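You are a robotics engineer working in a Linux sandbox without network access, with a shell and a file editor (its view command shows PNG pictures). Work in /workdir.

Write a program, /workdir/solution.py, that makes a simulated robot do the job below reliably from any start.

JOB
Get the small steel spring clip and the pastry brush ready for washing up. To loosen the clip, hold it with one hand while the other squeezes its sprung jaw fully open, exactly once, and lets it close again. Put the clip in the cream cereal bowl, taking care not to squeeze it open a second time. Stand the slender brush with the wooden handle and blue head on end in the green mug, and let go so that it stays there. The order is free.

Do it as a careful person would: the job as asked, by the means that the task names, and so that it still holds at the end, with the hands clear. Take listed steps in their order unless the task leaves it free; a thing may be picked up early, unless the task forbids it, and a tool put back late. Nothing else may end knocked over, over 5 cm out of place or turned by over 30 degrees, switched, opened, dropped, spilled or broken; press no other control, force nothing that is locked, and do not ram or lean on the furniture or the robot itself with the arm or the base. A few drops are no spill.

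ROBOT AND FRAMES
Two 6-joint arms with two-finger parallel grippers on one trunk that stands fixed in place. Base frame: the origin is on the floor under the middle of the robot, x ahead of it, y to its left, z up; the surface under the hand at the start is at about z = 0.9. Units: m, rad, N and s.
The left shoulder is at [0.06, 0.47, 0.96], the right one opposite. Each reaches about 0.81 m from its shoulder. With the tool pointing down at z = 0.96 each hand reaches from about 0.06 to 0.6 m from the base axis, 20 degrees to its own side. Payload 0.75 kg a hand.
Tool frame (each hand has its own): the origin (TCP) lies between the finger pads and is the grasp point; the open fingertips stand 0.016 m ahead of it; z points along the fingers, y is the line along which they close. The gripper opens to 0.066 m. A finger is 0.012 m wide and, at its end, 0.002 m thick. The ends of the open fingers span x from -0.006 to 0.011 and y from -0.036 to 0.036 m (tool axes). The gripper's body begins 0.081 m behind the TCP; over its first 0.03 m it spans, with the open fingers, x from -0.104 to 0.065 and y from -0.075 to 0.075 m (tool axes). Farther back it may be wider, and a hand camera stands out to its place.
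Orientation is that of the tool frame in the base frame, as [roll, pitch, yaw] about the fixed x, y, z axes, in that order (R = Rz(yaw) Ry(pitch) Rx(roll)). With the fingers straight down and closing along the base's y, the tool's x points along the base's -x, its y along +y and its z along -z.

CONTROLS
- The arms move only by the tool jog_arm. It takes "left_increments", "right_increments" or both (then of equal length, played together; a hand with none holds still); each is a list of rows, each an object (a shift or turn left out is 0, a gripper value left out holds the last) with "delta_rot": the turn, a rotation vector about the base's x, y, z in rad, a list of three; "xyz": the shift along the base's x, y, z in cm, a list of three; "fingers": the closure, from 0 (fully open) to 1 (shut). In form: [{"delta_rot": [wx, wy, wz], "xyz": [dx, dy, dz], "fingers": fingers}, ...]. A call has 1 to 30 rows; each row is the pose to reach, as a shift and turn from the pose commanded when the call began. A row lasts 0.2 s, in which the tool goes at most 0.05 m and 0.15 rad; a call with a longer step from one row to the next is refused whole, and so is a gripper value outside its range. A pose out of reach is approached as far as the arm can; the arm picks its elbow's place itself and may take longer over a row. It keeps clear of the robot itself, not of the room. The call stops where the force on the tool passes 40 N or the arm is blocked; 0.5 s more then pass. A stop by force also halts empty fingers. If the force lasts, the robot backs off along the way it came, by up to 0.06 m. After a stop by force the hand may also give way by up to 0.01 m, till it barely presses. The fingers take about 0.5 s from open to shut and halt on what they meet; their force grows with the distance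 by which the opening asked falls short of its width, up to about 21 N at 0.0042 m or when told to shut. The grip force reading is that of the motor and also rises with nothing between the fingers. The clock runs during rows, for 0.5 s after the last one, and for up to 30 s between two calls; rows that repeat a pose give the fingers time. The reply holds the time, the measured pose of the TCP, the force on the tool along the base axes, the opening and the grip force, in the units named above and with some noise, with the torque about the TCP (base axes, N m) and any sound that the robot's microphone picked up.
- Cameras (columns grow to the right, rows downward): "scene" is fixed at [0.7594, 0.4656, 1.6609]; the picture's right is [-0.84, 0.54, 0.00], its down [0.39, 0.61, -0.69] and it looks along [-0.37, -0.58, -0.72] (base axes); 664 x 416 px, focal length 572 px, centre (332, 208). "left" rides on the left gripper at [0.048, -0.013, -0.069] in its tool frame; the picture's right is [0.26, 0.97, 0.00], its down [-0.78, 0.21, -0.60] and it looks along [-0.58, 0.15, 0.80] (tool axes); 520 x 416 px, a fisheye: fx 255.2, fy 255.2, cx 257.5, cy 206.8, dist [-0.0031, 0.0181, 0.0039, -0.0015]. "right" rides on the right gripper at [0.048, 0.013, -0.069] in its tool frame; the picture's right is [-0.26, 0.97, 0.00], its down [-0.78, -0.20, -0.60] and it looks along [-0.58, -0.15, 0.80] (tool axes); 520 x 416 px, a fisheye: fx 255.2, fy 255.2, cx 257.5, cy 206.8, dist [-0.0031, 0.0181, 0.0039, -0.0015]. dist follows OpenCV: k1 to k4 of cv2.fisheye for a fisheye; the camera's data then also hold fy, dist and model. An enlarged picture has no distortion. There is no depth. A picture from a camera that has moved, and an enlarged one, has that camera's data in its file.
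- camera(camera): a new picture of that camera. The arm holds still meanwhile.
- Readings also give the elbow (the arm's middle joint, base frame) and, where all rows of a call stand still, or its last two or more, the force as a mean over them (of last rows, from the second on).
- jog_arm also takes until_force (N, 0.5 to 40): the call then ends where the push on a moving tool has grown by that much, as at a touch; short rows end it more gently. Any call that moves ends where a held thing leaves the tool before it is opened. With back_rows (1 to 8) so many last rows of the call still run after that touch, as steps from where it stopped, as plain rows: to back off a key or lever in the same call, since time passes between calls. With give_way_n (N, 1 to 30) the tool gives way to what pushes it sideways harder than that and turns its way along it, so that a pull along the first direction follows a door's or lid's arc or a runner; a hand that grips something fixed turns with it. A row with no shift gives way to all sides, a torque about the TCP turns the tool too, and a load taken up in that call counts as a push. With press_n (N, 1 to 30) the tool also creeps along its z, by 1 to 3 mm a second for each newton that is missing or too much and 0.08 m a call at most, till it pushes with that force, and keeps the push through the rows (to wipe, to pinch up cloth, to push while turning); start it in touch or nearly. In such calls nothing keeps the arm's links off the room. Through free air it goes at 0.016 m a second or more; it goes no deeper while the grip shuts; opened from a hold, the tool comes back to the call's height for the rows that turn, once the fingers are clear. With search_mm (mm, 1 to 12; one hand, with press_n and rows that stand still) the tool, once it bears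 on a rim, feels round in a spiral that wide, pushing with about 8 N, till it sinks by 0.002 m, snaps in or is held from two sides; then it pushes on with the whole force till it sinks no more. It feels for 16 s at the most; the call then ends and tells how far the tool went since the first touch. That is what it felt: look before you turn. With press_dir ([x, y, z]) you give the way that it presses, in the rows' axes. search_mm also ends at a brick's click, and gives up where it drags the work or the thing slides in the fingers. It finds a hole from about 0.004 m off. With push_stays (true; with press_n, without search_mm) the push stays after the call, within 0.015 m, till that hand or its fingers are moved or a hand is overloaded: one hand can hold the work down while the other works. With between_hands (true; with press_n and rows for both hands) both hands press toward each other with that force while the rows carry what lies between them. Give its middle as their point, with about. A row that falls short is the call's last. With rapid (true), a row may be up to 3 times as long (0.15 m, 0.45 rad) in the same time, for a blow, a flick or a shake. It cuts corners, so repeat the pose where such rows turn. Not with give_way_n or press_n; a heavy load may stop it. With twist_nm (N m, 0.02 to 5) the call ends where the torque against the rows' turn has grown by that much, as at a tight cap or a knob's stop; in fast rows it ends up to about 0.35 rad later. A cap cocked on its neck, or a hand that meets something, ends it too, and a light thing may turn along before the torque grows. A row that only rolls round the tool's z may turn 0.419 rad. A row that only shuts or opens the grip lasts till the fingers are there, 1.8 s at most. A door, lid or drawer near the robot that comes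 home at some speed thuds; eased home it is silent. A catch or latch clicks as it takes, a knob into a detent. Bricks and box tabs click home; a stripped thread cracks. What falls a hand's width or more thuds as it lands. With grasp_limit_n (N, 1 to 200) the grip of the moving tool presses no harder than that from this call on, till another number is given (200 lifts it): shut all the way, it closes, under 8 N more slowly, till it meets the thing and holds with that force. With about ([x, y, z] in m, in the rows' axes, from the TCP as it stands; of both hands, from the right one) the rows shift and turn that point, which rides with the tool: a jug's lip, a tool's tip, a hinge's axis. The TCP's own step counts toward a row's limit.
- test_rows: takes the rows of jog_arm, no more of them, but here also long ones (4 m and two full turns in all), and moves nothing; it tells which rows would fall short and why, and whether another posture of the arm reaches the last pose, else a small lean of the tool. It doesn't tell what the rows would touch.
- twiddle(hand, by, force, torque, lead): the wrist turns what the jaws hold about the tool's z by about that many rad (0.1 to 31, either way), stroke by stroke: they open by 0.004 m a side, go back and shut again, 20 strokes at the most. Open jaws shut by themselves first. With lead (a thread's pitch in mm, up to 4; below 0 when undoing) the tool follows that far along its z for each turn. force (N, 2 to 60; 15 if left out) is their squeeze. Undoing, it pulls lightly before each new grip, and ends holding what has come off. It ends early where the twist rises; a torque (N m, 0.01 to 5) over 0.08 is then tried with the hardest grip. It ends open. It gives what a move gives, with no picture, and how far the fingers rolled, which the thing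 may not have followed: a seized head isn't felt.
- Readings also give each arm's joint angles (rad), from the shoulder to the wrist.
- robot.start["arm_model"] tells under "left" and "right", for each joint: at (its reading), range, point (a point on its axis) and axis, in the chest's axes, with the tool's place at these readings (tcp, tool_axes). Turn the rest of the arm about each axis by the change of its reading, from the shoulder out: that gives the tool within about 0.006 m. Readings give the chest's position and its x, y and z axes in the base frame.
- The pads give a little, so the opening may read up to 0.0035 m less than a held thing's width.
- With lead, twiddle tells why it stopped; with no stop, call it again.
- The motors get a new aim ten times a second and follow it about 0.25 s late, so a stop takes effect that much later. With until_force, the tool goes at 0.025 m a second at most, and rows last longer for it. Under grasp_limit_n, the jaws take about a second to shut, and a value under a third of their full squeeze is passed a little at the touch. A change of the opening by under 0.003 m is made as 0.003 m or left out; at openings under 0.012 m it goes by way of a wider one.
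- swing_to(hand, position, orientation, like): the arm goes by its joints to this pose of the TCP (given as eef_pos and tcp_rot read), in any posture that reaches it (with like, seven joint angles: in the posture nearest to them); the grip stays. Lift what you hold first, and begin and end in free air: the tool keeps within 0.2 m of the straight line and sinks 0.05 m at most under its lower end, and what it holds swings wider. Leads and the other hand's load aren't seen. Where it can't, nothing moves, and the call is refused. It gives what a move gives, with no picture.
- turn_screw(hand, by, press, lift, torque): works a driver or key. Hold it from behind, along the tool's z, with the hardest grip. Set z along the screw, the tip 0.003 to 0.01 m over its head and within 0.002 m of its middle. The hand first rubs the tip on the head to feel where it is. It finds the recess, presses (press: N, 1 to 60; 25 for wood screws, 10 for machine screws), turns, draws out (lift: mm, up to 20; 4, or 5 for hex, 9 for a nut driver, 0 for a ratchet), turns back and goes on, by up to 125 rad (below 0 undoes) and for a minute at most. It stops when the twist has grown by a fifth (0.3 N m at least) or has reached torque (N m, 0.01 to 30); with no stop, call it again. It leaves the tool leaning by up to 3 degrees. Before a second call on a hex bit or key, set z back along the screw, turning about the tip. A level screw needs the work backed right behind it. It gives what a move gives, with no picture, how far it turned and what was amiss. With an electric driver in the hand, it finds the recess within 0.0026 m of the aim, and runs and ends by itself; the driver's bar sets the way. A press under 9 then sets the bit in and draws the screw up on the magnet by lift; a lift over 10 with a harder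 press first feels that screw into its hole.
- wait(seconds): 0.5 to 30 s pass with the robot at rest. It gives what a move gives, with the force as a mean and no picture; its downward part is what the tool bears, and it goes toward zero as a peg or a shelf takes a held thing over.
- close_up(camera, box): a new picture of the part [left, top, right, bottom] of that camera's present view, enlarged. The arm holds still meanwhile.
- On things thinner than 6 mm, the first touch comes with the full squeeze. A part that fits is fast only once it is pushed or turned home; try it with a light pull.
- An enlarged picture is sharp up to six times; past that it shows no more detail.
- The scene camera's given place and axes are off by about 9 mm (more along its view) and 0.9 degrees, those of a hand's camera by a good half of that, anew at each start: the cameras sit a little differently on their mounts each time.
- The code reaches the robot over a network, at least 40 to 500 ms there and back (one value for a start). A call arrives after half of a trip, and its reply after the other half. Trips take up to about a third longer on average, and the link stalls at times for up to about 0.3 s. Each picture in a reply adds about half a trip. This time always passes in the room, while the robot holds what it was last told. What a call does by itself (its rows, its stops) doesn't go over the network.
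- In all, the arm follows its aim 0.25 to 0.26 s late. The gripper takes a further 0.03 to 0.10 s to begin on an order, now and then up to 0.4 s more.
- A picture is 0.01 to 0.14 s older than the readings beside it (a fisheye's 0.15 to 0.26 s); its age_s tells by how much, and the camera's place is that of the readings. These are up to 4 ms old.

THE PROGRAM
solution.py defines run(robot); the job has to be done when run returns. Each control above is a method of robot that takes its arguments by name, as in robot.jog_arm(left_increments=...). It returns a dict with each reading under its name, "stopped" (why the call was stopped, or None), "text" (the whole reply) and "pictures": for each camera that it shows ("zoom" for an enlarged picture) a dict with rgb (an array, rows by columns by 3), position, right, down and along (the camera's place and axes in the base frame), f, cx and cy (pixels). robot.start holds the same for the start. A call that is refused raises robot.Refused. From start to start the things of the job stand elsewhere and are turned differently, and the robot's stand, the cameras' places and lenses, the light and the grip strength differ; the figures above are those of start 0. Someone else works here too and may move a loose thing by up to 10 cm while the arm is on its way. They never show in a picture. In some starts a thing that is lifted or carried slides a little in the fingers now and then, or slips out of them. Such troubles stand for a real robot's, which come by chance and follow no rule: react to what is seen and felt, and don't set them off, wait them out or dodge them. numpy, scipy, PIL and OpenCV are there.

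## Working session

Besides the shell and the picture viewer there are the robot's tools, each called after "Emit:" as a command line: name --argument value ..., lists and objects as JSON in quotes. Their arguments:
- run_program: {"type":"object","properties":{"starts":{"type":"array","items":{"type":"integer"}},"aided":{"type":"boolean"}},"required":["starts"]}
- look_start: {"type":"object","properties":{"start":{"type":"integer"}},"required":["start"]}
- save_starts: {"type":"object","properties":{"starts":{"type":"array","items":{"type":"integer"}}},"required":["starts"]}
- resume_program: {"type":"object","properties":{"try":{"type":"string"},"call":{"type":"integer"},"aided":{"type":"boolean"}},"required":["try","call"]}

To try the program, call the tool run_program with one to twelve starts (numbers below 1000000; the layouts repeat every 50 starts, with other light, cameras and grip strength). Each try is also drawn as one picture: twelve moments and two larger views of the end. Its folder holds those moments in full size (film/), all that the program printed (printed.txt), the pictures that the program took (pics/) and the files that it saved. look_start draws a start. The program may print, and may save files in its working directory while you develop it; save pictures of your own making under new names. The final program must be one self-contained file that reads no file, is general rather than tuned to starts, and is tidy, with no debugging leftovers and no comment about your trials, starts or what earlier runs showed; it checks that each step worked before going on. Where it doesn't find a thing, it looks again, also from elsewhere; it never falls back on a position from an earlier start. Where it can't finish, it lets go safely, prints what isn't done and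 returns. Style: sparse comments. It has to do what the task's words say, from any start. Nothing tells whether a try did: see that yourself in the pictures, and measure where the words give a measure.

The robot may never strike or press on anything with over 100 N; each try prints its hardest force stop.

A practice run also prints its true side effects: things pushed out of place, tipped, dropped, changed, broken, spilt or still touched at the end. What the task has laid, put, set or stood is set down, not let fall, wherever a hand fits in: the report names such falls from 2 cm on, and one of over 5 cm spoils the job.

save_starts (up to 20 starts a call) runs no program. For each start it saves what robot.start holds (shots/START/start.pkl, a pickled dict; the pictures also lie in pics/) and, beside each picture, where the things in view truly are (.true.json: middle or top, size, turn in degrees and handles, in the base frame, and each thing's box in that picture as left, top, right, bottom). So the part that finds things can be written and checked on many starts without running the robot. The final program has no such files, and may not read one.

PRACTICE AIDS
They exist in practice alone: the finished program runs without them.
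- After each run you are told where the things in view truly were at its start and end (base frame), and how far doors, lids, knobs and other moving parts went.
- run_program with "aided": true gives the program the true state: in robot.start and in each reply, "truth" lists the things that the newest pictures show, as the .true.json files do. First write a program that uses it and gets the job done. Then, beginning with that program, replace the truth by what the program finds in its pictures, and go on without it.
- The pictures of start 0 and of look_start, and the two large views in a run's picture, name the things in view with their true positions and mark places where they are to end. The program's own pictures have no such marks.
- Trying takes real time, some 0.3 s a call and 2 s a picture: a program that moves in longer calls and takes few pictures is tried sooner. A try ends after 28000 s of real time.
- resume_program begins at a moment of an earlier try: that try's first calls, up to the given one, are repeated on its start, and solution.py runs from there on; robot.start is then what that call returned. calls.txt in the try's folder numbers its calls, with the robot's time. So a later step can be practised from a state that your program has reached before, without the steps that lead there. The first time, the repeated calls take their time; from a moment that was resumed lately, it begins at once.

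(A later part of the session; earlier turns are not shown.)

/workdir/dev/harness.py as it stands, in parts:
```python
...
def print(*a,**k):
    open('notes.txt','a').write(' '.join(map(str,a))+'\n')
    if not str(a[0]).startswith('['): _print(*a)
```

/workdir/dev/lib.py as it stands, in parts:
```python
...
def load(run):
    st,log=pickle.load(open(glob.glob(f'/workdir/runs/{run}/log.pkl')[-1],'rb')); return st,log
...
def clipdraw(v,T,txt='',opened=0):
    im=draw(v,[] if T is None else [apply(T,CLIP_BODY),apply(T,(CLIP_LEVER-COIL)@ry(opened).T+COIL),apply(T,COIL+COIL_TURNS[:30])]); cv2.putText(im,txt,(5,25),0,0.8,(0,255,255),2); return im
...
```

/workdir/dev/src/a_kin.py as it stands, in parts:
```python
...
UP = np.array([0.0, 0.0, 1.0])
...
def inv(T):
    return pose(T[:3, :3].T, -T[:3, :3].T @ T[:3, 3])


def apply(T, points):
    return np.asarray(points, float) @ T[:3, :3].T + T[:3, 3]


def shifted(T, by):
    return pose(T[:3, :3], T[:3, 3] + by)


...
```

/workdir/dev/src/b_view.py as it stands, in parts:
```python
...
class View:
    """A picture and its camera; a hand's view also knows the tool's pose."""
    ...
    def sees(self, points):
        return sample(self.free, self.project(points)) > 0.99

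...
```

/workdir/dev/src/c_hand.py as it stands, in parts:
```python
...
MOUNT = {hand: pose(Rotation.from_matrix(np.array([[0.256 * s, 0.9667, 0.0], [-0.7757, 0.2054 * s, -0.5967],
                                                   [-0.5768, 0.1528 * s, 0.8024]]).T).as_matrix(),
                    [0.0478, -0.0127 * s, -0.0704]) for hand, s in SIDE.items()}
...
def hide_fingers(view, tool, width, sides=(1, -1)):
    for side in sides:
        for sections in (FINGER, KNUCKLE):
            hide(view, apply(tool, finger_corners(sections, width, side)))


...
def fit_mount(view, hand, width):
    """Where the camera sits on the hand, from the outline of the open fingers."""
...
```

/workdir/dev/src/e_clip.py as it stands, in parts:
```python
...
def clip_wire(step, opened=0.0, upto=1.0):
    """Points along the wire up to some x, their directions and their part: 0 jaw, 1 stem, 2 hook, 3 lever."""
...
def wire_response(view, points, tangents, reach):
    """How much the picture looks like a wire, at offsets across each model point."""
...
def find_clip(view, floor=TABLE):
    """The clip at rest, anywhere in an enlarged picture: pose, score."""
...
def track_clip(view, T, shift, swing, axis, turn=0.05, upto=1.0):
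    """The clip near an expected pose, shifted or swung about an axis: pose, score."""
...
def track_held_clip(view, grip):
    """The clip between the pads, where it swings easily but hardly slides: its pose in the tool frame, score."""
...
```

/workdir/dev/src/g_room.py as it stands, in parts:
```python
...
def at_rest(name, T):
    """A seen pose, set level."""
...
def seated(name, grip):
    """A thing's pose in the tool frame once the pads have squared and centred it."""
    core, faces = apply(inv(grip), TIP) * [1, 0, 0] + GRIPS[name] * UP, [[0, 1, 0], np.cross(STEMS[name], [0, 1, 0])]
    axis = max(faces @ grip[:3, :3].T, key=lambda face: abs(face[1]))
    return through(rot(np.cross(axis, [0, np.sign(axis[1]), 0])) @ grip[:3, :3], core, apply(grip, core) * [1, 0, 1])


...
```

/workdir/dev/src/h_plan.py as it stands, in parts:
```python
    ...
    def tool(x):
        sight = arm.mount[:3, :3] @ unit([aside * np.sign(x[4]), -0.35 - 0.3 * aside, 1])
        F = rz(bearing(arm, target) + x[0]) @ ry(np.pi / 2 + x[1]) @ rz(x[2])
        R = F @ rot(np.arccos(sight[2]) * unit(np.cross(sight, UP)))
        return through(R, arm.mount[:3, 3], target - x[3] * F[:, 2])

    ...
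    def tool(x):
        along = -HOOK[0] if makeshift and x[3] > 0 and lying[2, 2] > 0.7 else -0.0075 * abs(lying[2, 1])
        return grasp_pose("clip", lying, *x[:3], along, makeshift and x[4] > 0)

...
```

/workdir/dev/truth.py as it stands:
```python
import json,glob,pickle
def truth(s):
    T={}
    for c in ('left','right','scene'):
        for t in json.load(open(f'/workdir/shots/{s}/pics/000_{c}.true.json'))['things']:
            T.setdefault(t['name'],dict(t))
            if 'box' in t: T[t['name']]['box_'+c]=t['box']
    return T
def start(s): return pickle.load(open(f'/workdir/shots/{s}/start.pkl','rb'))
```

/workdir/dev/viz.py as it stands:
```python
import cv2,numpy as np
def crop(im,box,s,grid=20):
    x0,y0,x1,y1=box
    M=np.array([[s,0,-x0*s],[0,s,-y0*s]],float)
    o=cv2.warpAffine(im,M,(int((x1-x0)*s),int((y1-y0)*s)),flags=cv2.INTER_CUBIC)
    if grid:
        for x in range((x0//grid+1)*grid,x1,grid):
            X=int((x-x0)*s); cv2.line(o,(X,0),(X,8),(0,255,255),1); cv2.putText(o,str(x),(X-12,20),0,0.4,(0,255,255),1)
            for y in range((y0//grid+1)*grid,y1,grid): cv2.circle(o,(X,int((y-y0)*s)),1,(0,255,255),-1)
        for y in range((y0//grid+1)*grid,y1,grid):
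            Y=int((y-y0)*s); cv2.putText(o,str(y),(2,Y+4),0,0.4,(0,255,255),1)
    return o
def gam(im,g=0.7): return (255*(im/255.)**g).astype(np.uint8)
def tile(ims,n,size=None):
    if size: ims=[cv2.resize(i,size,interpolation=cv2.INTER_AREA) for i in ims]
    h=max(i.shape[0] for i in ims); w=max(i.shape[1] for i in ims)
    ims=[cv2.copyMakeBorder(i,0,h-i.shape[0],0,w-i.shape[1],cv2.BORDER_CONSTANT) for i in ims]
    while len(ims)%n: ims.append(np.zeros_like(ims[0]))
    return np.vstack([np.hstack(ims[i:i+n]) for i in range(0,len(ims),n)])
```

Emit:
run_program --starts '[101,215,329,433,547,608,712,826,930,1044,1119,1237]'

```text
start 101: the program ran to its end; ended at 275 s after 125 calls; force stops 0; side effects: none; picture: runs/020_start101/film.png
truly, at the start (base frame, m): wire hanging clip middle [0.484, 0.108, 0.906], turned -67.0 degrees; clip jaw middle [0.462, 0.097, 0.925], turned to -20.0 degrees (shut -20.0, open 24.0); used cereal bowl middle [0.679, 0.071, 0.934], turned 89.0 degrees; oil brush middle [0.331, -0.169, 0.906], turned -103.0 degrees; used mug middle [0.506, -0.099, 0.947], turned -23.0 degrees; burnt milk pan middle [0.565, -0.35, 0.949], turned -82.0 degrees; used teaspoon middle [0.56, 0.26, 0.907], turned -10.0 degrees; cutlery unit drawer middle [0.498, 0.17, 0.777], slid to 0.0 (shut 0.0, open 0.565)
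truly, at the end (base frame, m): wire hanging clip middle [0.689, 0.07, 0.919], turned -82.0 degrees; clip jaw middle [0.662, 0.066, 0.935], turned to -20.0 degrees (shut -20.0, open 24.0); used cereal bowl middle [0.679, 0.071, 0.934], turned 89.0 degrees; oil brush middle [0.523, -0.087, 1.005], turned -167.0 degrees; mug top [0.49, -0.092, 0.907], turned -23.0 degrees; dial middle [0.565, -0.56, 0.948], turned to 0.0 degrees (shut 0.0, open 355.0); kitchen timer middle [0.565, -0.56, 0.917], turned -90.0 degrees; burnt milk pan middle [0.565, -0.35, 0.949], turned -82.0 degrees
truly, parts that move: clip jaw turns from -20 (shut) to 24 (open) degrees: -20 at the start, -20 to 24 on the way, -20 at the end; cutlery unit drawer slides from 0 (shut) to 565 (open) mm: 0 at the start, 0 to 0 on the way, 0 at the end; dial turns from 0 (shut) to 355 (open) degrees: 0 at the start, 0 to 0 on the way, 0 at the end
Done.

start 215: the program crashed; ended at 55 s after 28 calls; force stops 0; side effects: clip is still touched; picture: runs/020_start215/film.png
truly, at the start (base frame, m): wire hanging clip middle [0.52, 0.064, 0.906], turned -135.0 degrees; clip jaw middle [0.502, 0.081, 0.925], turned to -20.0 degrees (shut -20.0, open 24.0); used cereal bowl middle [0.618, 0.09, 0.934], turned -100.0 degrees; oil brush middle [0.411, -0.103, 0.906], turned -67.0 degrees; used mug middle [0.58, -0.136, 0.947], turned 0.0 degrees
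truly, at the end (base frame, m): wire hanging clip middle [0.521, 0.058, 1.023], turned -138.0 degrees; clip jaw middle [0.501, 0.074, 1.042], turned to -20.0 degrees (shut -20.0, open 24.0); used cereal bowl middle [0.618, 0.09, 0.934], turned -100.0 degrees; oil brush middle [0.411, -0.103, 0.906], turned -67.0 degrees; mug top [0.562, -0.136, 0.907], turned 0.0 degrees; used mug middle [0.58, -0.136, 0.947], turned 0.0 degrees; used teaspoon middle [0.61, 0.26, 0.907], turned -10.0 degrees; cutlery unit drawer middle [0.548, 0.17, 0.777], slid to 0.0 (shut 0.0, open 0.565); sponge middle [0.715, -0.115, 0.916]; burnt milk pan middle [0.615, -0.35, 0.949], turned -82.0 degrees; used teacup middle [0.9, -0.015, 0.931], turned -60.0 degrees; dial middle [0.615, -0.56, 0.948], turned to 0.0 degrees (shut 0.0, open 355.0); measuring jug middle [0.785, -0.25, 0.972], turned -70.0 degrees; kitchen timer middle [0.615, -0.56, 0.917], turned -90.0 degrees
truly, parts that move: clip jaw turns from -20 (shut) to 24 (open) degrees: -20 at the start, -20 to -20 on the way, -20 at the end; dial turns from 0 (shut) to 355 (open) degrees: 0 at the start, 0 to 0 on the way, 0 at the end; cutlery unit drawer slides from 0 (shut) to 565 (open) mm: 0 at the start, 0 to 0 on the way, 0 at the end
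Traceback (most recent call last):
  File "solution.py", line 1888, in run
    Job(robot).run()
    ~~~~~~~~~~~~~~^^
  File "solution.py", line 1876, in run
    self.persist(self.clip_step, lambda: self.in_bowl)
    ~~~~~~~~~~~~^^^^^^^^^^^^^^^^^^^^^^^^^^^^^^^^^^^^^^
  File "solution.py", line 1861, in persist
    if not self.attempt(step):
           ~~~~~~~~~~~~^^^^^^
  File "solution.py", line 1851, in attempt
    step(*arguments)
    ~~~~^^^^^^^^^^^^
  File "solution.py", line 1626, in clip_step
    self.check_grip(arm)
    ~~~~~~~~~~~~~~~^^^^^
  File "solution.py", line 1539, in check_grip
    T, score = track(view, before)
               ~~~~~^^^^^^^^^^^^^^
  File "solution.py", line 837, in track_held_clip
    found.append(fit(best_of(found)[0], *RANDOM.normal(0, [[0.03, 0.05, 0.02], [0.002, 0.0005, 0.003]])))
                 ~~~^^^^^^^^^^^^^^^^^^^^^^^^^^^^^^^^^^^^^^^^^^^^^^^^^^^^^^^^^^^^^^^^^^^^^^^^^^^^^^^^^^^^
  File "solution.py", line 828, in fit
    start = through(rot(turn) @ T[:3, :3], pinched, apply(T, pinched) + slide)
                                ~^^^^^^^^
TypeError: 'NoneType' object is not subscriptable

start 329: the program ran to its end; ended at 257 s after 118 calls; force stops 0; side effects: none; picture: runs/020_start329/film.png
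truly, at the start (base frame, m): wire hanging clip middle [0.245, 0.233, 0.899], turned 78.0 degrees; clip jaw middle [0.265, 0.23, 0.921], turned to -20.0 degrees (shut -20.0, open 24.0); used cereal bowl middle [0.519, 0.115, 0.934], turned 166.0 degrees; oil brush middle [0.37, -0.071, 0.906], turned 93.0 degrees; used mug middle [0.488, -0.05, 0.947], turned -88.0 degrees; burnt milk pan middle [0.565, -0.3, 0.949], turned -82.0 degrees; used teaspoon middle [0.56, 0.31, 0.907], turned -10.0 degrees; cutlery unit drawer middle [0.498, 0.22, 0.777], slid to 0.0 (shut 0.0, open 0.565)
truly, at the end (base frame, m): wire hanging clip middle [0.521, 0.104, 0.92], turned 168.0 degrees; clip jaw middle [0.525, 0.13, 0.935], turned to -20.0 degrees (shut -20.0, open 24.0); used cereal bowl middle [0.519, 0.115, 0.934], turned 166.0 degrees; oil brush middle [0.507, -0.009, 0.997], turned -131.0 degrees; mug top [0.487, -0.032, 0.907], turned -88.0 degrees; dial middle [0.565, -0.51, 0.948], turned to 0.0 degrees (shut 0.0, open 355.0); kitchen timer middle [0.565, -0.51, 0.917], turned -90.0 degrees; burnt milk pan middle [0.565, -0.3, 0.949], turned -82.0 degrees; kettle lid middle [0.644, -0.697, 1.115], turned to -0.0 degrees (shut 0.0, open 82.0); used teaspoon middle [0.56, 0.31, 0.907], turned -10.0 degrees
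truly, parts that move: clip jaw turns from -20 (shut) to 24 (open) degrees: -20 at the start, -20 to 24 on the way, -20 at the end; cutlery unit drawer slides from 0 (shut) to 565 (open) mm: 0 at the start, 0 to 0 on the way, 0 at the end; dial turns from 0 (shut) to 355 (open) degrees: 0 at the start, 0 to 0 on the way, 0 at the end; kettle lid turns from 0 (shut) to 82 (open) degrees: -0 at the start, -0 to -0 on the way, -0 at the end
Done.

start 433: the program ran to its end; ended at 250 s after 117 calls; force stops 0; side effects: wire hanging clip was let fall 2 cm into its place; picture: runs/020_start433/film.png
truly, at the start (base frame, m): wire hanging clip middle [0.434, 0.126, 0.906], turned -115.0 degrees; clip jaw middle [0.412, 0.135, 0.925], turned to -20.0 degrees (shut -20.0, open 24.0); used cereal bowl middle [0.635, 0.013, 0.934], turned 51.0 degrees; oil brush middle [0.348, -0.264, 0.906], turned -145.0 degrees; mug top [0.547, -0.186, 0.907], turned 167.0 degrees; used mug middle [0.53, -0.182, 0.947], turned 167.0 degrees; used teaspoon middle [0.56, 0.16, 0.907], turned -10.0 degrees; cutlery unit drawer middle [0.498, 0.07, 0.777], slid to 0.0 (shut 0.0, open 0.565)
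truly, at the end (base frame, m): wire hanging clip middle [0.647, 0.015, 0.923], turned -75.0 degrees; used cereal bowl middle [0.635, 0.013, 0.934], turned 51.0 degrees; oil brush middle [0.567, -0.159, 1.004], turned -125.0 degrees; mug top [0.547, -0.186, 0.907], turned 167.0 degrees; burnt milk pan middle [0.565, -0.45, 0.949], turned -82.0 degrees; dial middle [0.565, -0.66, 0.948], turned to 0.0 degrees (shut 0.0, open 355.0); used mug middle [0.53, -0.182, 0.947], turned 167.0 degrees; kitchen timer middle [0.565, -0.66, 0.917], turned -90.0 degrees
truly, parts that move: clip jaw turns from -20 (shut) to 24 (open) degrees: -20 at the start, -20 to 24 on the way, -20 at the end; cutlery unit drawer slides from 0 (shut) to 565 (open) mm: 0 at the start, 0 to 0 on the way, 0 at the end; dial turns from 0 (shut) to 355 (open) degrees: 0 at the start, 0 to 0 on the way, 0 at the end
Done.

start 547: the program ran to its end; ended at 279 s after 133 calls; force stops 0; side effects: none; picture: runs/020_start547/film.png
truly, at the start (base frame, m): wire hanging clip middle [0.319, 0.255, 0.906], turned -88.0 degrees; clip jaw middle [0.295, 0.253, 0.925], turned to -20.0 degrees (shut -20.0, open 24.0); used cereal bowl middle [0.534, 0.151, 0.934], turned -88.0 degrees; oil brush middle [0.318, -0.072, 0.906], turned -29.0 degrees; mug top [0.501, -0.059, 0.907], turned 33.0 degrees; dial middle [0.565, -0.51, 0.948], turned to 0.0 degrees (shut 0.0, open 355.0); kitchen timer middle [0.565, -0.51, 0.917], turned -90.0 degrees; used teaspoon middle [0.56, 0.31, 0.907], turned -10.0 degrees; burnt milk pan middle [0.565, -0.3, 0.949], turned -82.0 degrees; kettle lid middle [0.644, -0.697, 1.115], turned to -0.0 degrees (shut 0.0, open 82.0); cutlery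 unit drawer middle [0.498, 0.22, 0.777], slid to 0.0 (shut 0.0, open 0.565)
truly, at the end (base frame, m): wire hanging clip middle [0.528, 0.142, 0.919], turned 130.0 degrees; clip jaw middle [0.548, 0.16, 0.935], turned to -20.0 degrees (shut -20.0, open 24.0); used cereal bowl middle [0.534, 0.151, 0.934], turned -88.0 degrees; oil brush middle [0.526, -0.037, 1.006], turned -137.0 degrees; mug top [0.501, -0.059, 0.907], turned 33.0 degrees; dial middle [0.565, -0.51, 0.948], turned to 0.0 degrees (shut 0.0, open 355.0); kitchen timer middle [0.565, -0.51, 0.917], turned -90.0 degrees; burnt milk pan middle [0.565, -0.3, 0.949], turned -82.0 degrees; used teaspoon middle [0.56, 0.31, 0.907], turned -10.0 degrees
truly, parts that move: clip jaw turns from -20 (shut) to 24 (open) degrees: -20 at the start, -20 to 24 on the way, -20 at the end; dial turns from 0 (shut) to 355 (open) degrees: 0 at the start, 0 to 0 on the way, 0 at the end; kettle lid turns from 0 (shut) to 82 (open) degrees: -0 at the start, -0 to -0 on the way, -0 at the end; cutlery unit drawer slides from 0 (shut) to 565 (open) mm: 0 at the start, 0 to 0 on the way, 0 at the end
Setback: the brush is not where it was.
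Done.

start 608: the program ran to its end; ended at 269 s after 128 calls; force stops 0; side effects: none; picture: runs/020_start608/film.png
truly, at the start (base frame, m): wire hanging clip middle [0.386, 0.194, 0.906], turned -27.0 degrees; clip jaw middle [0.375, 0.172, 0.925], turned to -20.0 degrees (shut -20.0, open 24.0); used cereal bowl middle [0.684, 0.179, 0.934], turned 88.0 degrees; oil brush middle [0.328, -0.122, 0.906], turned -41.0 degrees; mug top [0.503, -0.015, 0.907], turned 115.0 degrees; dial middle [0.565, -0.46, 0.948], turned to 0.0 degrees (shut 0.0, open 355.0); used mug middle [0.496, 0.001, 0.947], turned 115.0 degrees; kitchen timer middle [0.565, -0.46, 0.917], turned -90.0 degrees; kettle lid middle [0.644, -0.647, 1.115], turned to -0.0 degrees (shut 0.0, open 82.0); used teaspoon middle [0.56, 0.36, 0.907], turned -10.0 degrees; cutlery unit drawer middle [0.498, 0.27, 0.777], slid to 0.0 (shut 0.0, open 0.565); burnt milk pan middle [0.565, -0.25, 0.949], turned -82.0 degrees; kettle middle [0.656, -0.672, 1.014], turned -65.0 degrees; kettle switch middle [0.578, -0.735, 0.938], turned to 0.0 degrees (shut 0.0, open 14.0)
truly, at the end (base frame, m): wire hanging clip middle [0.658, 0.194, 0.935], turned 148.0 degrees; clip jaw middle [0.676, 0.182, 0.913], turned to -20.0 degrees (shut -20.0, open 24.0); used cereal bowl middle [0.684, 0.179, 0.934], turned 88.0 degrees; oil brush middle [0.524, 0.012, 1.005], turned -132.0 degrees; mug top [0.503, -0.015, 0.907], turned 115.0 degrees; dial middle [0.565, -0.46, 0.948], turned to 0.0 degrees (shut 0.0, open 355.0); kitchen timer middle [0.565, -0.46, 0.917], turned -90.0 degrees; used teaspoon middle [0.56, 0.36, 0.907], turned -10.0 degrees; kettle lid middle [0.644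, -0.647, 1.115], turned to -0.0 degrees (shut 0.0, open 82.0)
truly, parts that move: clip jaw turns from -20 (shut) to 24 (open) degrees: -20 at the start, -20 to 24 on the way, -20 at the end; dial turns from 0 (shut) to 355 (open) degrees: 0 at the start, 0 to 0 on the way, 0 at the end; kettle lid turns from 0 (shut) to 82 (open) degrees: -0 at the start, -0 to -0 on the way, -0 at the end; cutlery unit drawer slides from 0 (shut) to 565 (open) mm: 0 at the start, 0 to 0 on the way, 0 at the end; kettle switch turns from 0 (shut) to 14 (open) degrees: 0 at the start, 0 to 0 on the way, 0 at the end
Done.

start 712: the program ran to its end; ended at 271 s after 125 calls; force stops 0; side effects: none; picture: runs/020_start712/film.png
truly, at the start (base frame, m): wire hanging clip middle [0.478, 0.194, 0.906], turned 17.0 degrees; clip jaw middle [0.486, 0.171, 0.925], turned to -20.0 degrees (shut -20.0, open 24.0); used cereal bowl middle [0.656, 0.094, 0.934], turned 23.0 degrees; oil brush middle [0.34, -0.101, 0.906], turned -52.0 degrees; used mug middle [0.516, -0.064, 0.947], turned 10.0 degrees; burnt milk pan middle [0.565, -0.35, 0.949], turned -82.0 degrees; used teaspoon middle [0.56, 0.26, 0.907], turned -10.0 degrees; cutlery unit drawer middle [0.498, 0.17, 0.777], slid to 0.0 (shut 0.0, open 0.565)
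truly, at the end (base frame, m): wire hanging clip middle [0.657, 0.11, 0.925], turned 76.0 degrees; clip jaw middle [0.652, 0.081, 0.914], turned to -20.0 degrees (shut -20.0, open 24.0); used cereal bowl middle [0.656, 0.094, 0.934], turned 23.0 degrees; oil brush middle [0.524, -0.05, 0.997], turned -147.0 degrees; mug top [0.498, -0.067, 0.907], turned 10.0 degrees; dial middle [0.565, -0.56, 0.948], turned to 0.0 degrees (shut 0.0, open 355.0); kitchen timer middle [0.565, -0.56, 0.917], turned -90.0 degrees; burnt milk pan middle [0.565, -0.35, 0.949], turned -82.0 degrees
truly, parts that move: clip jaw turns from -20 (shut) to 24 (open) degrees: -20 at the start, -20 to 24 on the way, -20 at the end; cutlery unit drawer slides from 0 (shut) to 565 (open) mm: 0 at the start, 0 to 0 on the way, 0 at the end; dial turns from 0 (shut) to 355 (open) degrees: 0 at the start, 0 to 0 on the way, 0 at the end
Done.

start 826: the program ran to its end; ended at 352 s after 148 calls; force stops 0; side effects: none; picture: runs/020_start826/film.png
truly, at the start (base frame, m): wire hanging clip middle [0.481, 0.113, 0.906], turned -121.0 degrees; clip jaw middle [0.46, 0.125, 0.925], turned to -20.0 degrees (shut -20.0, open 24.0); used cereal bowl middle [0.669, 0.066, 0.934], turned 113.0 degrees; oil brush middle [0.343, 0.021, 0.906], turned 90.0 degrees; mug top [0.479, -0.065, 0.907], turned 8.0 degrees; used mug middle [0.497, -0.062, 0.947], turned 8.0 degrees; used teaspoon middle [0.56, 0.26, 0.907], turned -10.0 degrees; burnt milk pan middle [0.565, -0.35, 0.949], turned -82.0 degrees; cutlery unit drawer middle [0.498, 0.17, 0.777], slid to 0.0 (shut 0.0, open 0.565)
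truly, at the end (base frame, m): wire hanging clip middle [0.66, 0.068, 0.941], turned 157.0 degrees; clip jaw middle [0.663, 0.065, 0.91], turned to -20.0 degrees (shut -20.0, open 24.0); used cereal bowl middle [0.669, 0.066, 0.934], turned 113.0 degrees; oil brush middle [0.5, -0.041, 0.999], turned -127.0 degrees; mug top [0.479, -0.065, 0.907], turned 8.0 degrees; dial middle [0.565, -0.56, 0.948], turned to 0.0 degrees (shut 0.0, open 355.0); burnt milk pan middle [0.565, -0.35, 0.949], turned -82.0 degrees; kitchen timer middle [0.565, -0.56, 0.917], turned -90.0 degrees
truly, parts that move: clip jaw turns from -20 (shut) to 24 (open) degrees: -20 at the start, -20 to 24 on the way, -20 at the end; cutlery unit drawer slides from 0 (shut) to 565 (open) mm: 0 at the start, 0 to 0 on the way, 0 at the end; dial turns from 0 (shut) to 355 (open) degrees: 0 at the start, 0 to 0 on the way, 0 at the end
Done.

start 930: the program ran to its end; ended at 259 s after 115 calls; force stops 0; side effects: none; picture: runs/020_start930/film.png
truly, at the start (base frame, m): wire hanging clip middle [0.379, 0.195, 0.906], turned -128.0 degrees; clip jaw middle [0.36, 0.21, 0.925], turned to -20.0 degrees (shut -20.0, open 24.0); used cereal bowl middle [0.633, 0.08, 0.934], turned 11.0 degrees; oil brush middle [0.389, -0.078, 0.906], turned 119.0 degrees; used mug middle [0.535, -0.125, 0.947], turned 110.0 degrees; burnt milk pan middle [0.565, -0.35, 0.949], turned -82.0 degrees; used teaspoon middle [0.56, 0.26, 0.907], turned -10.0 degrees
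truly, at the end (base frame, m): wire hanging clip middle [0.642, 0.081, 0.923], turned 151.0 degrees; clip jaw middle [0.614, 0.089, 0.915], turned to -20.0 degrees (shut -20.0, open 24.0); used cereal bowl middle [0.633, 0.08, 0.934], turned 11.0 degrees; oil brush middle [0.575, -0.142, 1.006], turned 179.0 degrees; mug top [0.541, -0.142, 0.907], turned 110.0 degrees; dial middle [0.565, -0.56, 0.948], turned to 0.0 degrees (shut 0.0, open 355.0); burnt milk pan middle [0.565, -0.35, 0.949], turned -82.0 degrees; kitchen timer middle [0.565, -0.56, 0.917], turned -90.0 degrees; used teaspoon middle [0.56, 0.26, 0.907], turned -10.0 degrees
truly, parts that move: clip jaw turns from -20 (shut) to 24 (open) degrees: -20 at the start, -20 to 24 on the way, -20 at the end; dial turns from 0 (shut) to 355 (open) degrees: 0 at the start, 0 to 0 on the way, 0 at the end; cutlery unit drawer slides from 0 (shut) to 565 (open) mm: 0 at the start, 0 to 0 on the way, 0 at the end
Done.

start 1044: the program ran to its end; ended at 298 s after 135 calls; force stops 0; side effects: none; picture: runs/020_start1044/film.png
truly, at the start (base frame, m): wire hanging clip middle [0.532, 0.211, 0.906], turned 114.0 degrees; used cereal bowl middle [0.718, 0.177, 0.934], turned 161.0 degrees; oil brush middle [0.372, -0.005, 0.906], turned 26.0 degrees; dial middle [0.615, -0.51, 0.948], turned to 0.0 degrees (shut 0.0, open 355.0); kitchen timer middle [0.615, -0.51, 0.917], turned -90.0 degrees; burnt milk pan middle [0.615, -0.3, 0.949], turned -82.0 degrees; used teaspoon middle [0.61, 0.31, 0.907], turned -10.0 degrees
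truly, at the end (base frame, m): wire hanging clip middle [0.685, 0.183, 0.938], turned -23.0 degrees; used cereal bowl middle [0.718, 0.177, 0.934], turned 161.0 degrees; oil brush middle [0.597, -0.018, 1.006], turned -122.0 degrees; mug top [0.582, -0.048, 0.907], turned -84.0 degrees; dial middle [0.615, -0.51, 0.948], turned to 0.0 degrees (shut 0.0, open 355.0); kitchen timer middle [0.615, -0.51, 0.917], turned -90.0 degrees
truly, parts that move: dial turns from 0 (shut) to 355 (open) degrees: 0 at the start, 0 to 0 on the way, 0 at the end; clip jaw turns from -20 (shut) to 24 (open) degrees: -20 at the start, -20 to 24 on the way, -20 at the end; cutlery unit drawer slides from 0 (shut) to 565 (open) mm: 0 at the start, 0 to 0 on the way, 0 at the end
Setback: the fingers missed the brush.
Done.

start 1119: the program ran to its end; ended at 320 s after 137 calls; force stops 0; side effects: none; picture: runs/020_start1119/film.png
truly, at the start (base frame, m): wire hanging clip middle [0.336, 0.014, 0.906], turned 102.0 degrees; clip jaw middle [0.36, 0.02, 0.925], turned to -20.0 degrees (shut -20.0, open 24.0); used cereal bowl middle [0.616, 0.122, 0.934], turned 95.0 degrees; oil brush middle [0.314, -0.138, 0.906], turned 120.0 degrees; used mug middle [0.514, -0.088, 0.947], turned 103.0 degrees; burnt milk pan middle [0.565, -0.35, 0.949], turned -82.0 degrees; used teaspoon middle [0.56, 0.26, 0.907], turned -10.0 degrees; cutlery unit drawer middle [0.498, 0.17, 0.777], slid to 0.0 (shut 0.0, open 0.565)
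truly, at the end (base frame, m): wire hanging clip middle [0.606, 0.105, 0.928], turned 149.0 degrees; clip jaw middle [0.617, 0.132, 0.936], turned to -20.0 degrees (shut -20.0, open 24.0); used cereal bowl middle [0.616, 0.122, 0.934], turned 95.0 degrees; oil brush middle [0.547, -0.089, 1.003], turned -147.0 degrees; mug top [0.518, -0.105, 0.907], turned 103.0 degrees; dial middle [0.565, -0.56, 0.948], turned to 0.0 degrees (shut 0.0, open 355.0); burnt milk pan middle [0.565, -0.35, 0.949], turned -82.0 degrees; kitchen timer middle [0.565, -0.56, 0.917], turned -90.0 degrees; used teaspoon middle [0.56, 0.26, 0.907], turned -10.0 degrees
truly, parts that move: clip jaw turns from -20 (shut) to 24 (open) degrees: -20 at the start, -20 to 24 on the way, -20 at the end; cutlery unit drawer slides from 0 (shut) to 565 (open) mm: 0 at the start, 0 to 0 on the way, 0 at the end; dial turns from 0 (shut) to 355 (open) degrees: 0 at the start, 0 to 0 on the way, 0 at the end
Setback: the brush lies otherwise than expected.
Done.

start 1237: the program ran to its end; ended at 278 s after 127 calls; force stops 0; side effects: none; picture: runs/020_start1237/film.png
truly, at the start (base frame, m): wire hanging clip middle [0.408, 0.194, 0.906], turned 12.0 degrees; clip jaw middle [0.414, 0.17, 0.925], turned to -20.0 degrees (shut -20.0, open 24.0); used cereal bowl middle [0.563, 0.165, 0.934], turned 171.0 degrees; oil brush middle [0.362, -0.052, 0.906], turned 125.0 degrees; used mug middle [0.522, -0.017, 0.947], turned 164.0 degrees; used teaspoon middle [0.56, 0.31, 0.907], turned -10.0 degrees; burnt milk pan middle [0.565, -0.3, 0.949], turned -82.0 degrees; cutlery unit drawer middle [0.498, 0.22, 0.777], slid to 0.0 (shut 0.0, open 0.565)
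truly, at the end (base frame, m): wire hanging clip middle [0.558, 0.157, 0.919], turned 138.0 degrees; clip jaw middle [0.575, 0.177, 0.935], turned to -20.0 degrees (shut -20.0, open 24.0); used cereal bowl middle [0.563, 0.165, 0.934], turned 171.0 degrees; oil brush middle [0.554, 0.005, 0.997], turned -119.0 degrees; mug top [0.539, -0.022, 0.907], turned 164.0 degrees; dial middle [0.565, -0.51, 0.948], turned to 0.0 degrees (shut 0.0, open 355.0); kitchen timer middle [0.565, -0.51, 0.917], turned -90.0 degrees; burnt milk pan middle [0.565, -0.3, 0.949], turned -82.0 degrees; used teaspoon middle [0.56, 0.31, 0.907], turned -10.0 degrees
truly, parts that move: clip jaw turns from -20 (shut) to 24 (open) degrees: -20 at the start, -20 to 24 on the way, -20 at the end; cutlery unit drawer slides from 0 (shut) to 565 (open) mm: 0 at the start, 0 to 0 on the way, 0 at the end; dial turns from 0 (shut) to 355 (open) degrees: 0 at the start, 0 to 0 on the way, 0 at the end; kettle lid turns from 0 (shut) to 82 (open) degrees: -0 at the start, -0 to -0 on the way, -0 at the end
Done.
```

```bash
cd /workdir/runs/020_start215; ls pics; cat calls.txt | cut -c1-220 | tail -32; cat /workdir/dev/show.py; cat /workdir/dev/lib.py
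```

```text
000_left.json
000_left.png
000_right.json
000_right.png
000_scene.json
000_scene.png
001_scene.json
001_scene.png
005_right.json
005_right.png
009_left.json
009_left.png
010_scene.json
010_scene.png
011_zoom.json
011_zoom.png
014_left.json
014_left.png
015_zoom.json
015_zoom.png
021_zoom.json
021_zoom.png
026_zoom.json
026_zoom.png
035_zoom.json
035_zoom.png
1 2.3 s camera
2 6.4 s jog_arm
3 9.4 s jog_arm
4 9.5 s camera
5 12.4 s jog_arm
6 15.8 s jog_arm
7 15.9 s camera
8 16.8 s camera
9 17.3 s close_up
10 23.2 s jog_arm
11 23.3 s camera
12 23.8 s close_up
13 27.9 s jog_arm
14 29.5 s jog_arm
15 32.3 s jog_arm
16 34.1 s jog_arm
17 34.1 s close_up
18 38.0 s jog_arm
19 39.6 s jog_arm
20 41.2 s jog_arm
21 41.3 s close_up
22 44.7 s jog_arm
23 46.3 s jog_arm
24 47.3 s jog_arm
25 48.9 s jog_arm
26 53.0 s jog_arm
27 55.0 s jog_arm
28 55.1 s close_up
import sys,glob,re,cv2
from viz import tile
# show.py runglob regex ncols size
fs=[f for f in sorted(glob.glob(f'/workdir/runs/{sys.argv[1]}/dbg_*.jpg')) if re.search(sys.argv[2],f.split('/')[-1])]
n=int(sys.argv[3]) if len(sys.argv)>3 else 5; S=int(sys.argv[4]) if len(sys.argv)>4 else 380
ims=[]
for f in fs:
    im=cv2.imread(f); s=S/max(im.shape[:2]); im=cv2.resize(im,None,fx=s,fy=s,interpolation=cv2.INTER_AREA)
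    cv2.putText(im,f.split('/')[-2].split('start')[1],(4,im.shape[0]-6),0,0.5,(0,255,0),1); ims.append(im)
print(len(fs)); cv2.imwrite('/workdir/dev/v.png',tile(ims,n))
import glob,pickle,sys,time
for _f in sorted(glob.glob('/workdir/dev/src/*.py')): exec(compile(open(_f).read(),_f,'exec'))
from viz import crop,gam,tile
from truth import truth,start
np.set_printoptions(precision=2,suppress=True,linewidth=170)
def load(run):
    st,log=pickle.load(open(glob.glob(f'/workdir/runs/{run}/log.pkl')[-1],'rb')); return st,log
def pic(r):
    p=dict(list(r['pictures'].values())[0]); p['rgb']=cv2.imdecode(p['rgb'],-1); return p
def joints(run,h):
    st,log=load(run); K=Kinematics(st['arm_model'][h],np.array(st['chest position'])); Q=lambda r:np.array(r[h+'_joint angles'])[[0,1,3,4,5,6]]
    cmd=K.forward(Q(st)); out=[]
    for i,(n,k,r) in enumerate(log):
        if h+'_increments' in k:
            x=k[h+'_increments'][-1]; cmd=pose(rot(x['delta_rot'])@cmd[:3,:3],cmd[:3,3]+np.array(x['xyz'])/100)
            if r['stopped']: cmd=K.forward(Q(r))
            out.append((i+1,r['time'],len(k[h+'_increments']),K.inverse(cmd,-0.3),Q(r),r))
    return out
def views(run):
    vs,tr=pickle.load(open(f'/workdir/runs/{run}/views.pkl','rb')); out=[]
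    for tag,d in vs:
        v=View.__new__(View); v.__dict__.update(d); v._slopes=None; v._tints=None; out.append((tag,v))
    return out,tr
def draw(v,lines,pts=(),col=(0,0,255),im=None):
    im=gam(v.rgb[:,:,::-1]).copy() if im is None else im
    for L in lines: cv2.polylines(im,[np.clip(v.project(np.array(L))*16,-1e6,1e6).astype(np.int32)],False,col,1,cv2.LINE_AA,4)
    if len(pts):
        for p in np.clip(v.project(np.array(pts)),-1e4,1e4): cv2.circle(im,(int(p[0]*16),int(p[1]*16)),14,col,-1,cv2.LINE_AA,4)
    return im
def clipdraw(v,T,txt='',opened=0):
    im=draw(v,[] if T is None else [apply(T,CLIP_BODY),apply(T,(CLIP_LEVER-COIL)@ry(opened).T+COIL),apply(T,COIL+COIL_TURNS[:30])]); cv2.putText(im,txt,(5,25),0,0.8,(0,255,255),2); return im
_MM={}
def logview(run,c,skew=(0,0,0)):
    st,log=load(run); n,k,r=log[c-1]; h=k['camera']; v=View(pic(r))
    if h!='scene':
        if (run,h) not in _MM: _MM[run,h]=fit_mount(View(st['pictures'][h]),h,0.0659)[0]
        w=[x[2][h+'_gripper_width'] for x in [(0,0,st)]+log[:c] if h+'_gripper_width' in x[2]][-1]
        t=v.camera@inv(MOUNT[h]); v.tool=pose(rot(np.radians(skew))@t[:3,:3],t[:3,3]); v.camera=v.tool@_MM[run,h]; hide_fingers(v,v.tool,w)
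    return v,{t['name']:t for t in r.get('truth') or []}
```

View /workdir/runs/020_start215/film.png

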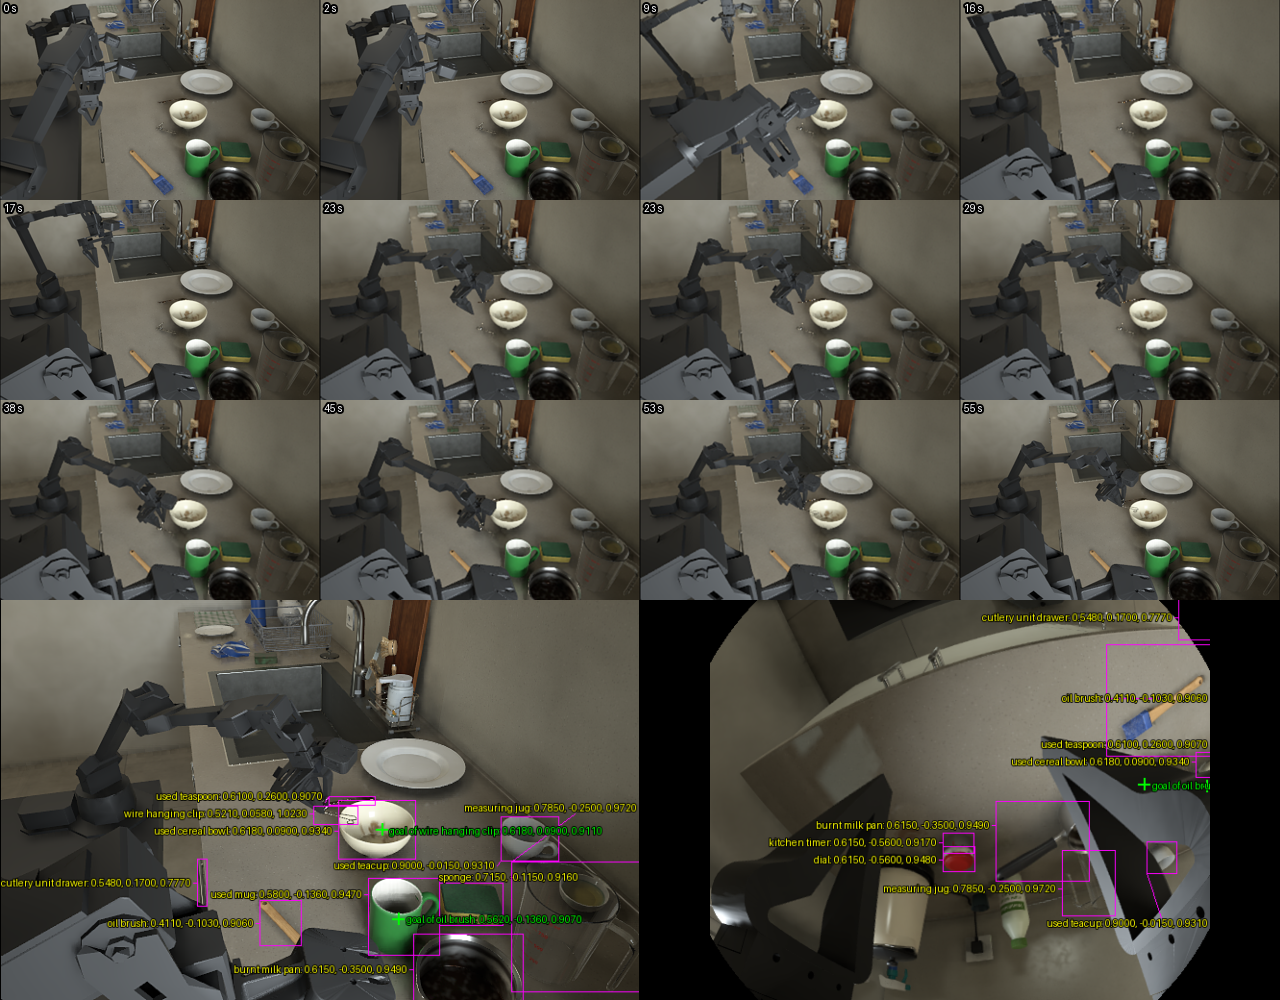

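```bash
cd /workdir/dev; python - <<'EOF'
import cv2
from viz import tile
d='/workdir/runs/020_start215/pics/'
ims=[]
for f in ['000_left','014_left','015_zoom','021_zoom','026_zoom','035_zoom']:
    im=cv2.imread(d+f+'.png'); s=520/max(im.shape[:2]); ims.append(cv2.resize(im,None,fx=s,fy=s))
cv2.imwrite('v.png',tile(ims,3))
EOF
cat /workdir/runs/020_start215/pics/035_zoom.json
```

```text
{"position": [0.4373, 0.1006, 1.0869], "right": [0.5153, 0.8257, 0.2292], "down": [0.3664, -0.4541, 0.8121], "along": [0.7747, -0.3345, -0.5367], "f": 394.7, "cx": 242.3, "cy": 306.0, "age_s": 0.198}
```

View /workdir/dev/v.png

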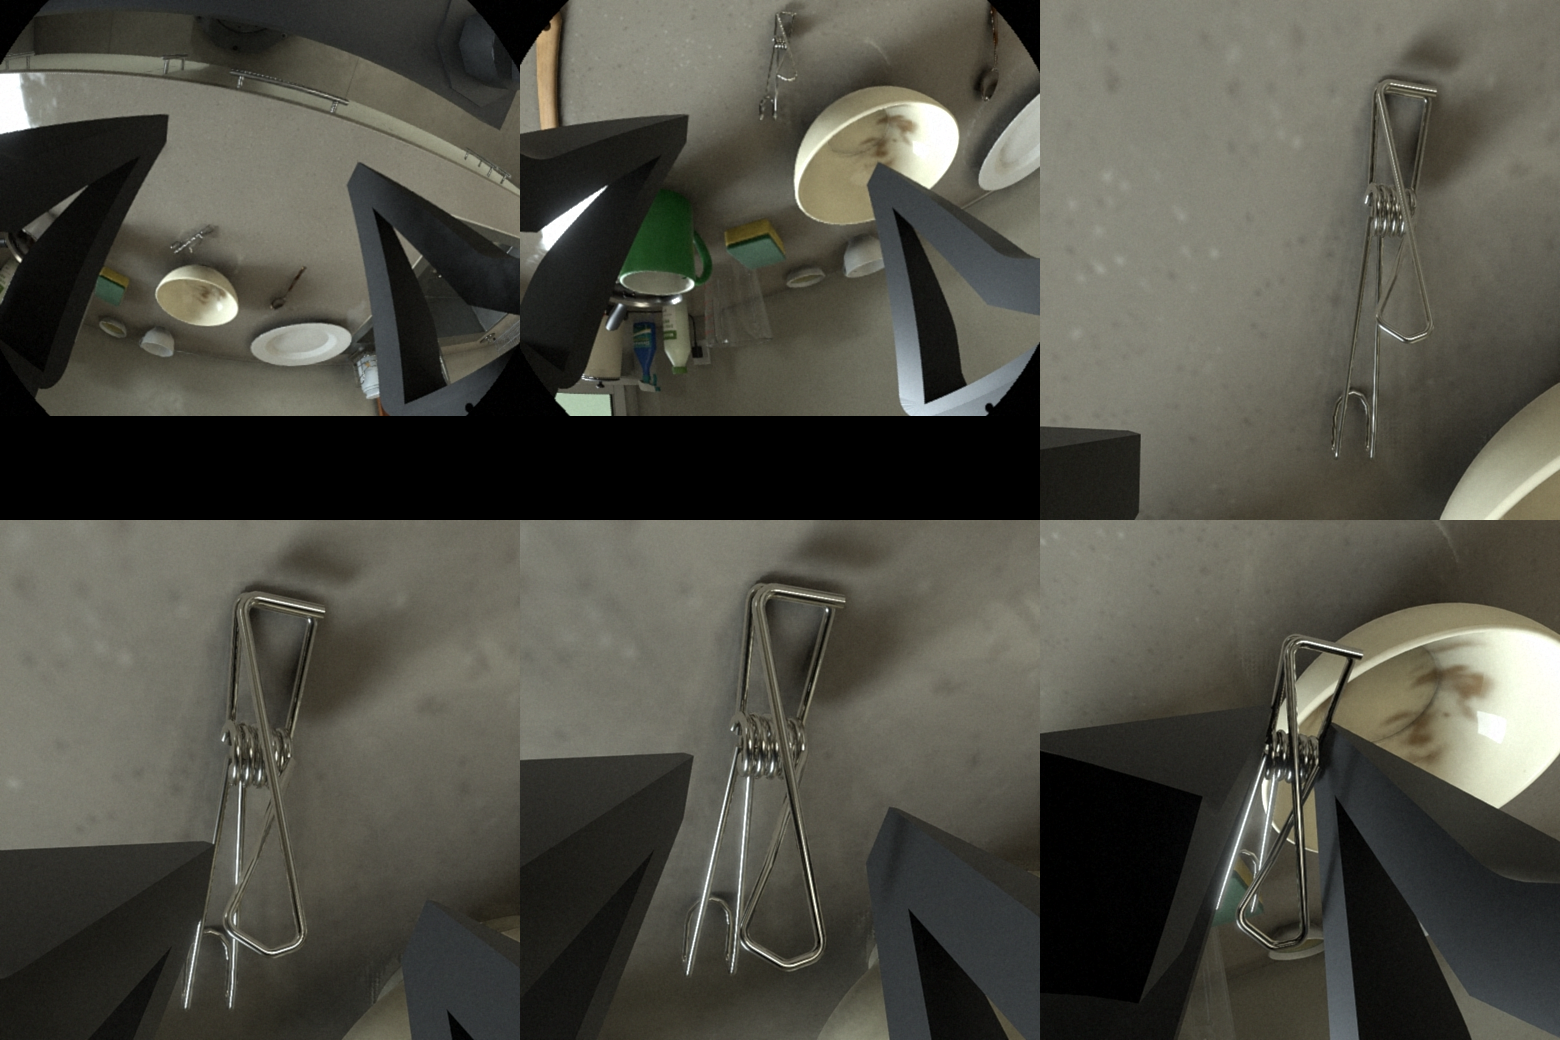

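```bash
cd /workdir/dev; export OMP_NUM_THREADS=1 OPENBLAS_NUM_THREADS=1; cat >> lib.py <<'EOF'
def filepic(run,name):
    import json
    d=f'/workdir/runs/{run}/pics/{name}'; p=json.load(open(d+'.json')); p['rgb']=cv2.imread(d+'.png')[:,:,::-1]; return p
EOF
cat > /tmp/t.py <<'EOF'
from lib import *
run='020_start215'; h='left'
mount,m=fit_mount(View(filepic(run,'000_left')),h,0.0659); print(m)
def view(name,w):
    v=View(filepic(run,name)); v.tool=v.camera@inv(MOUNT[h]); v.camera=v.tool@mount; hide_fingers(v,v.tool,w); return v
v=view('015_zoom',0.066); T,s=find_clip(v); print(s,T[:3,3])
v=view('021_zoom',0.03); T,s=track_clip(v,at_rest('clip',T),0.009,0.1,UP); print(s,T[:3,3])
v=view('026_zoom',0.03); T,s=track_clip(v,at_rest('clip',T),0.009,0.1,UP); print(s,T[:3,3])
g=seated('clip',inv(shifted(v.tool,-0.014*UP))@at_rest('clip',T)); print(g*[1,1,1,1e3])
ims=[]
for w in (0.007,0.009,0.011):
    v=view('035_zoom',w); v.camera=mount
    wire=clip_wire(0.0015)
    us=wire_response(v,apply(g,wire[0]),wire[1]@g[:3,:3].T,1.0)[3]; print(w,us.mean(),v.sees(apply(g,wire[0])).mean())
    try: T,s=track_held_clip(v,g)
    except TypeError: T,s=None,0
    print(s)
    im=clipdraw(v,g if T is None else T); im[v.free<0.5,1]=120; ims.append(im)
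cv2.imwrite('v.png',tile(ims,3))
EOF
PYTHONPATH=. python /tmp/t.py
```

```text
Traceback (most recent call last):
  File "/tmp/t.py", line 1, in <module>
    from lib import *
  File "/workdir/dev/lib.py", line 2, in <module>
    for _f in sorted(glob.glob('/workdir/dev/src/*.py')): exec(compile(open(_f).read(),_f,'exec'))
                                                          ~~~~^^^^^^^^^^^^^^^^^^^^^^^^^^^^^^^^^^^^
  File "/workdir/dev/src/a_kin.py", line 7, in <module>
    import cv2
ModuleNotFoundError: No module named 'cv2'
```

View /workdir/dev/v.png

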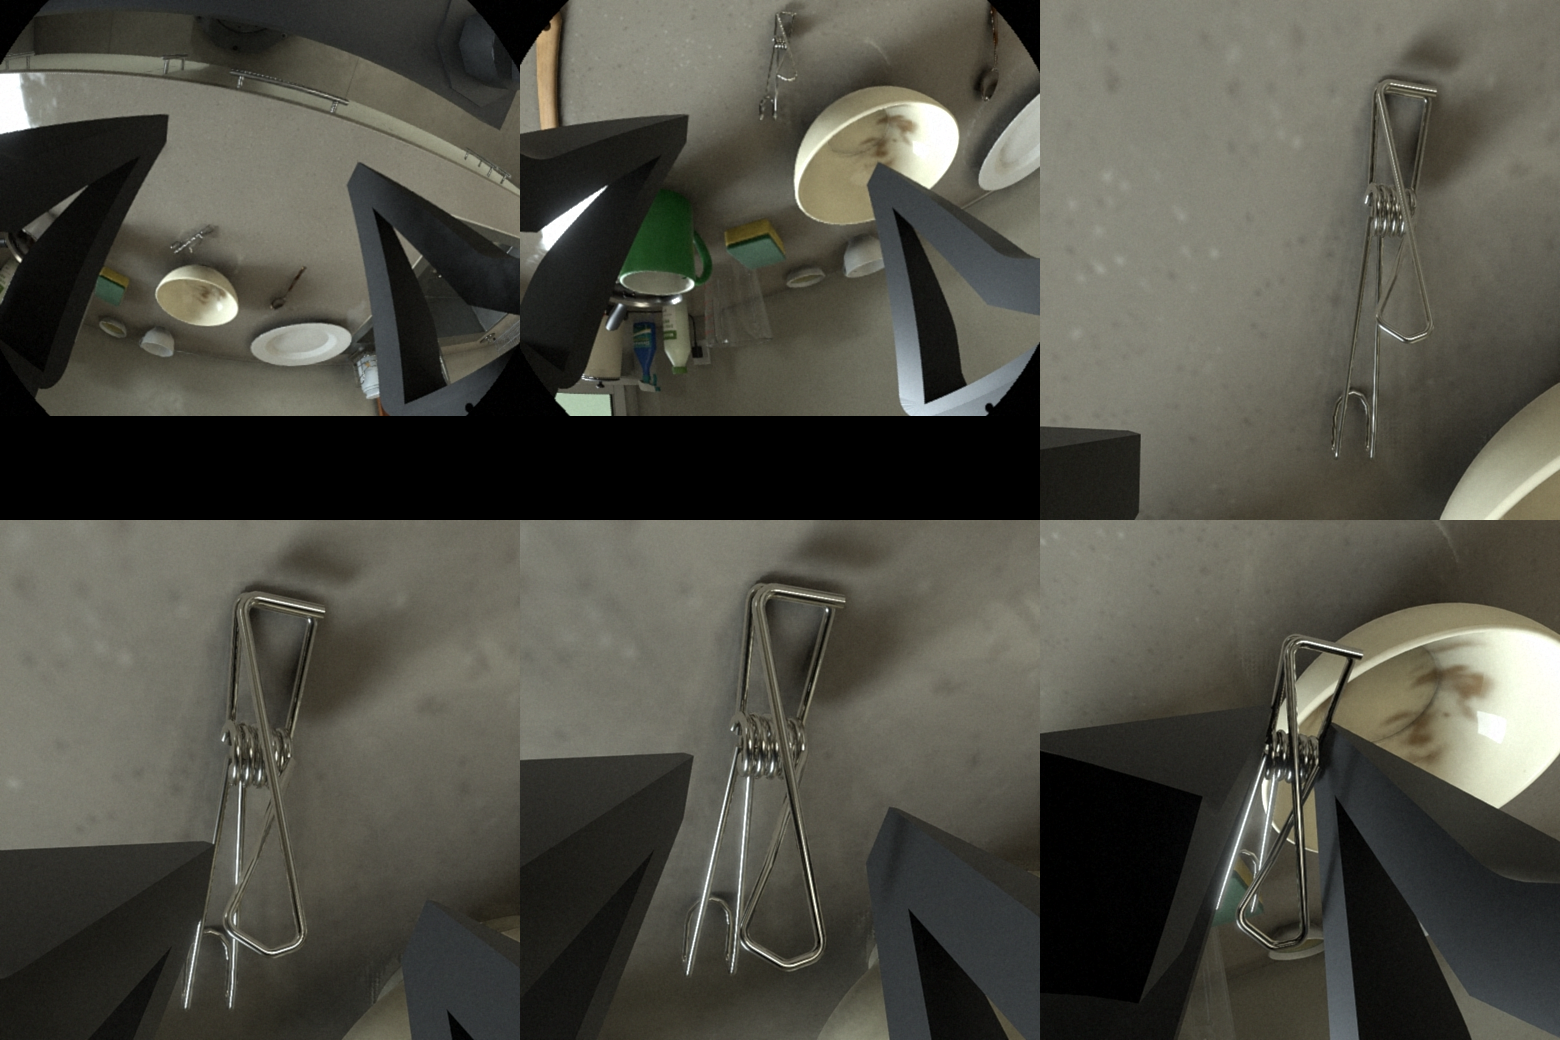

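```bash
cd /workdir/dev; export OMP_NUM_THREADS=1 OPENBLAS_NUM_THREADS=1; cp /tmp/t.py t215.py; python t215.py
```

```text
0.868421052631579
0.54640764 [0.51 0.08 0.91]
0.5485913 [0.51 0.08 0.91]
0.55078626 [0.51 0.08 0.91]
[[  -0.96    0.     -0.29    7.07]
 [   0.      1.      0.01   -0.05]
 [   0.29    0.01   -0.96   21.67]
 [   0.      0.      0.   1000.  ]]
0.007 0.18018018018018017 0.18018018018018017
0
0.009 0.18468468468468469 0.18468468468468469
0
0.011 0.1981981981981982 0.1981981981981982
0.061564409770090804
```

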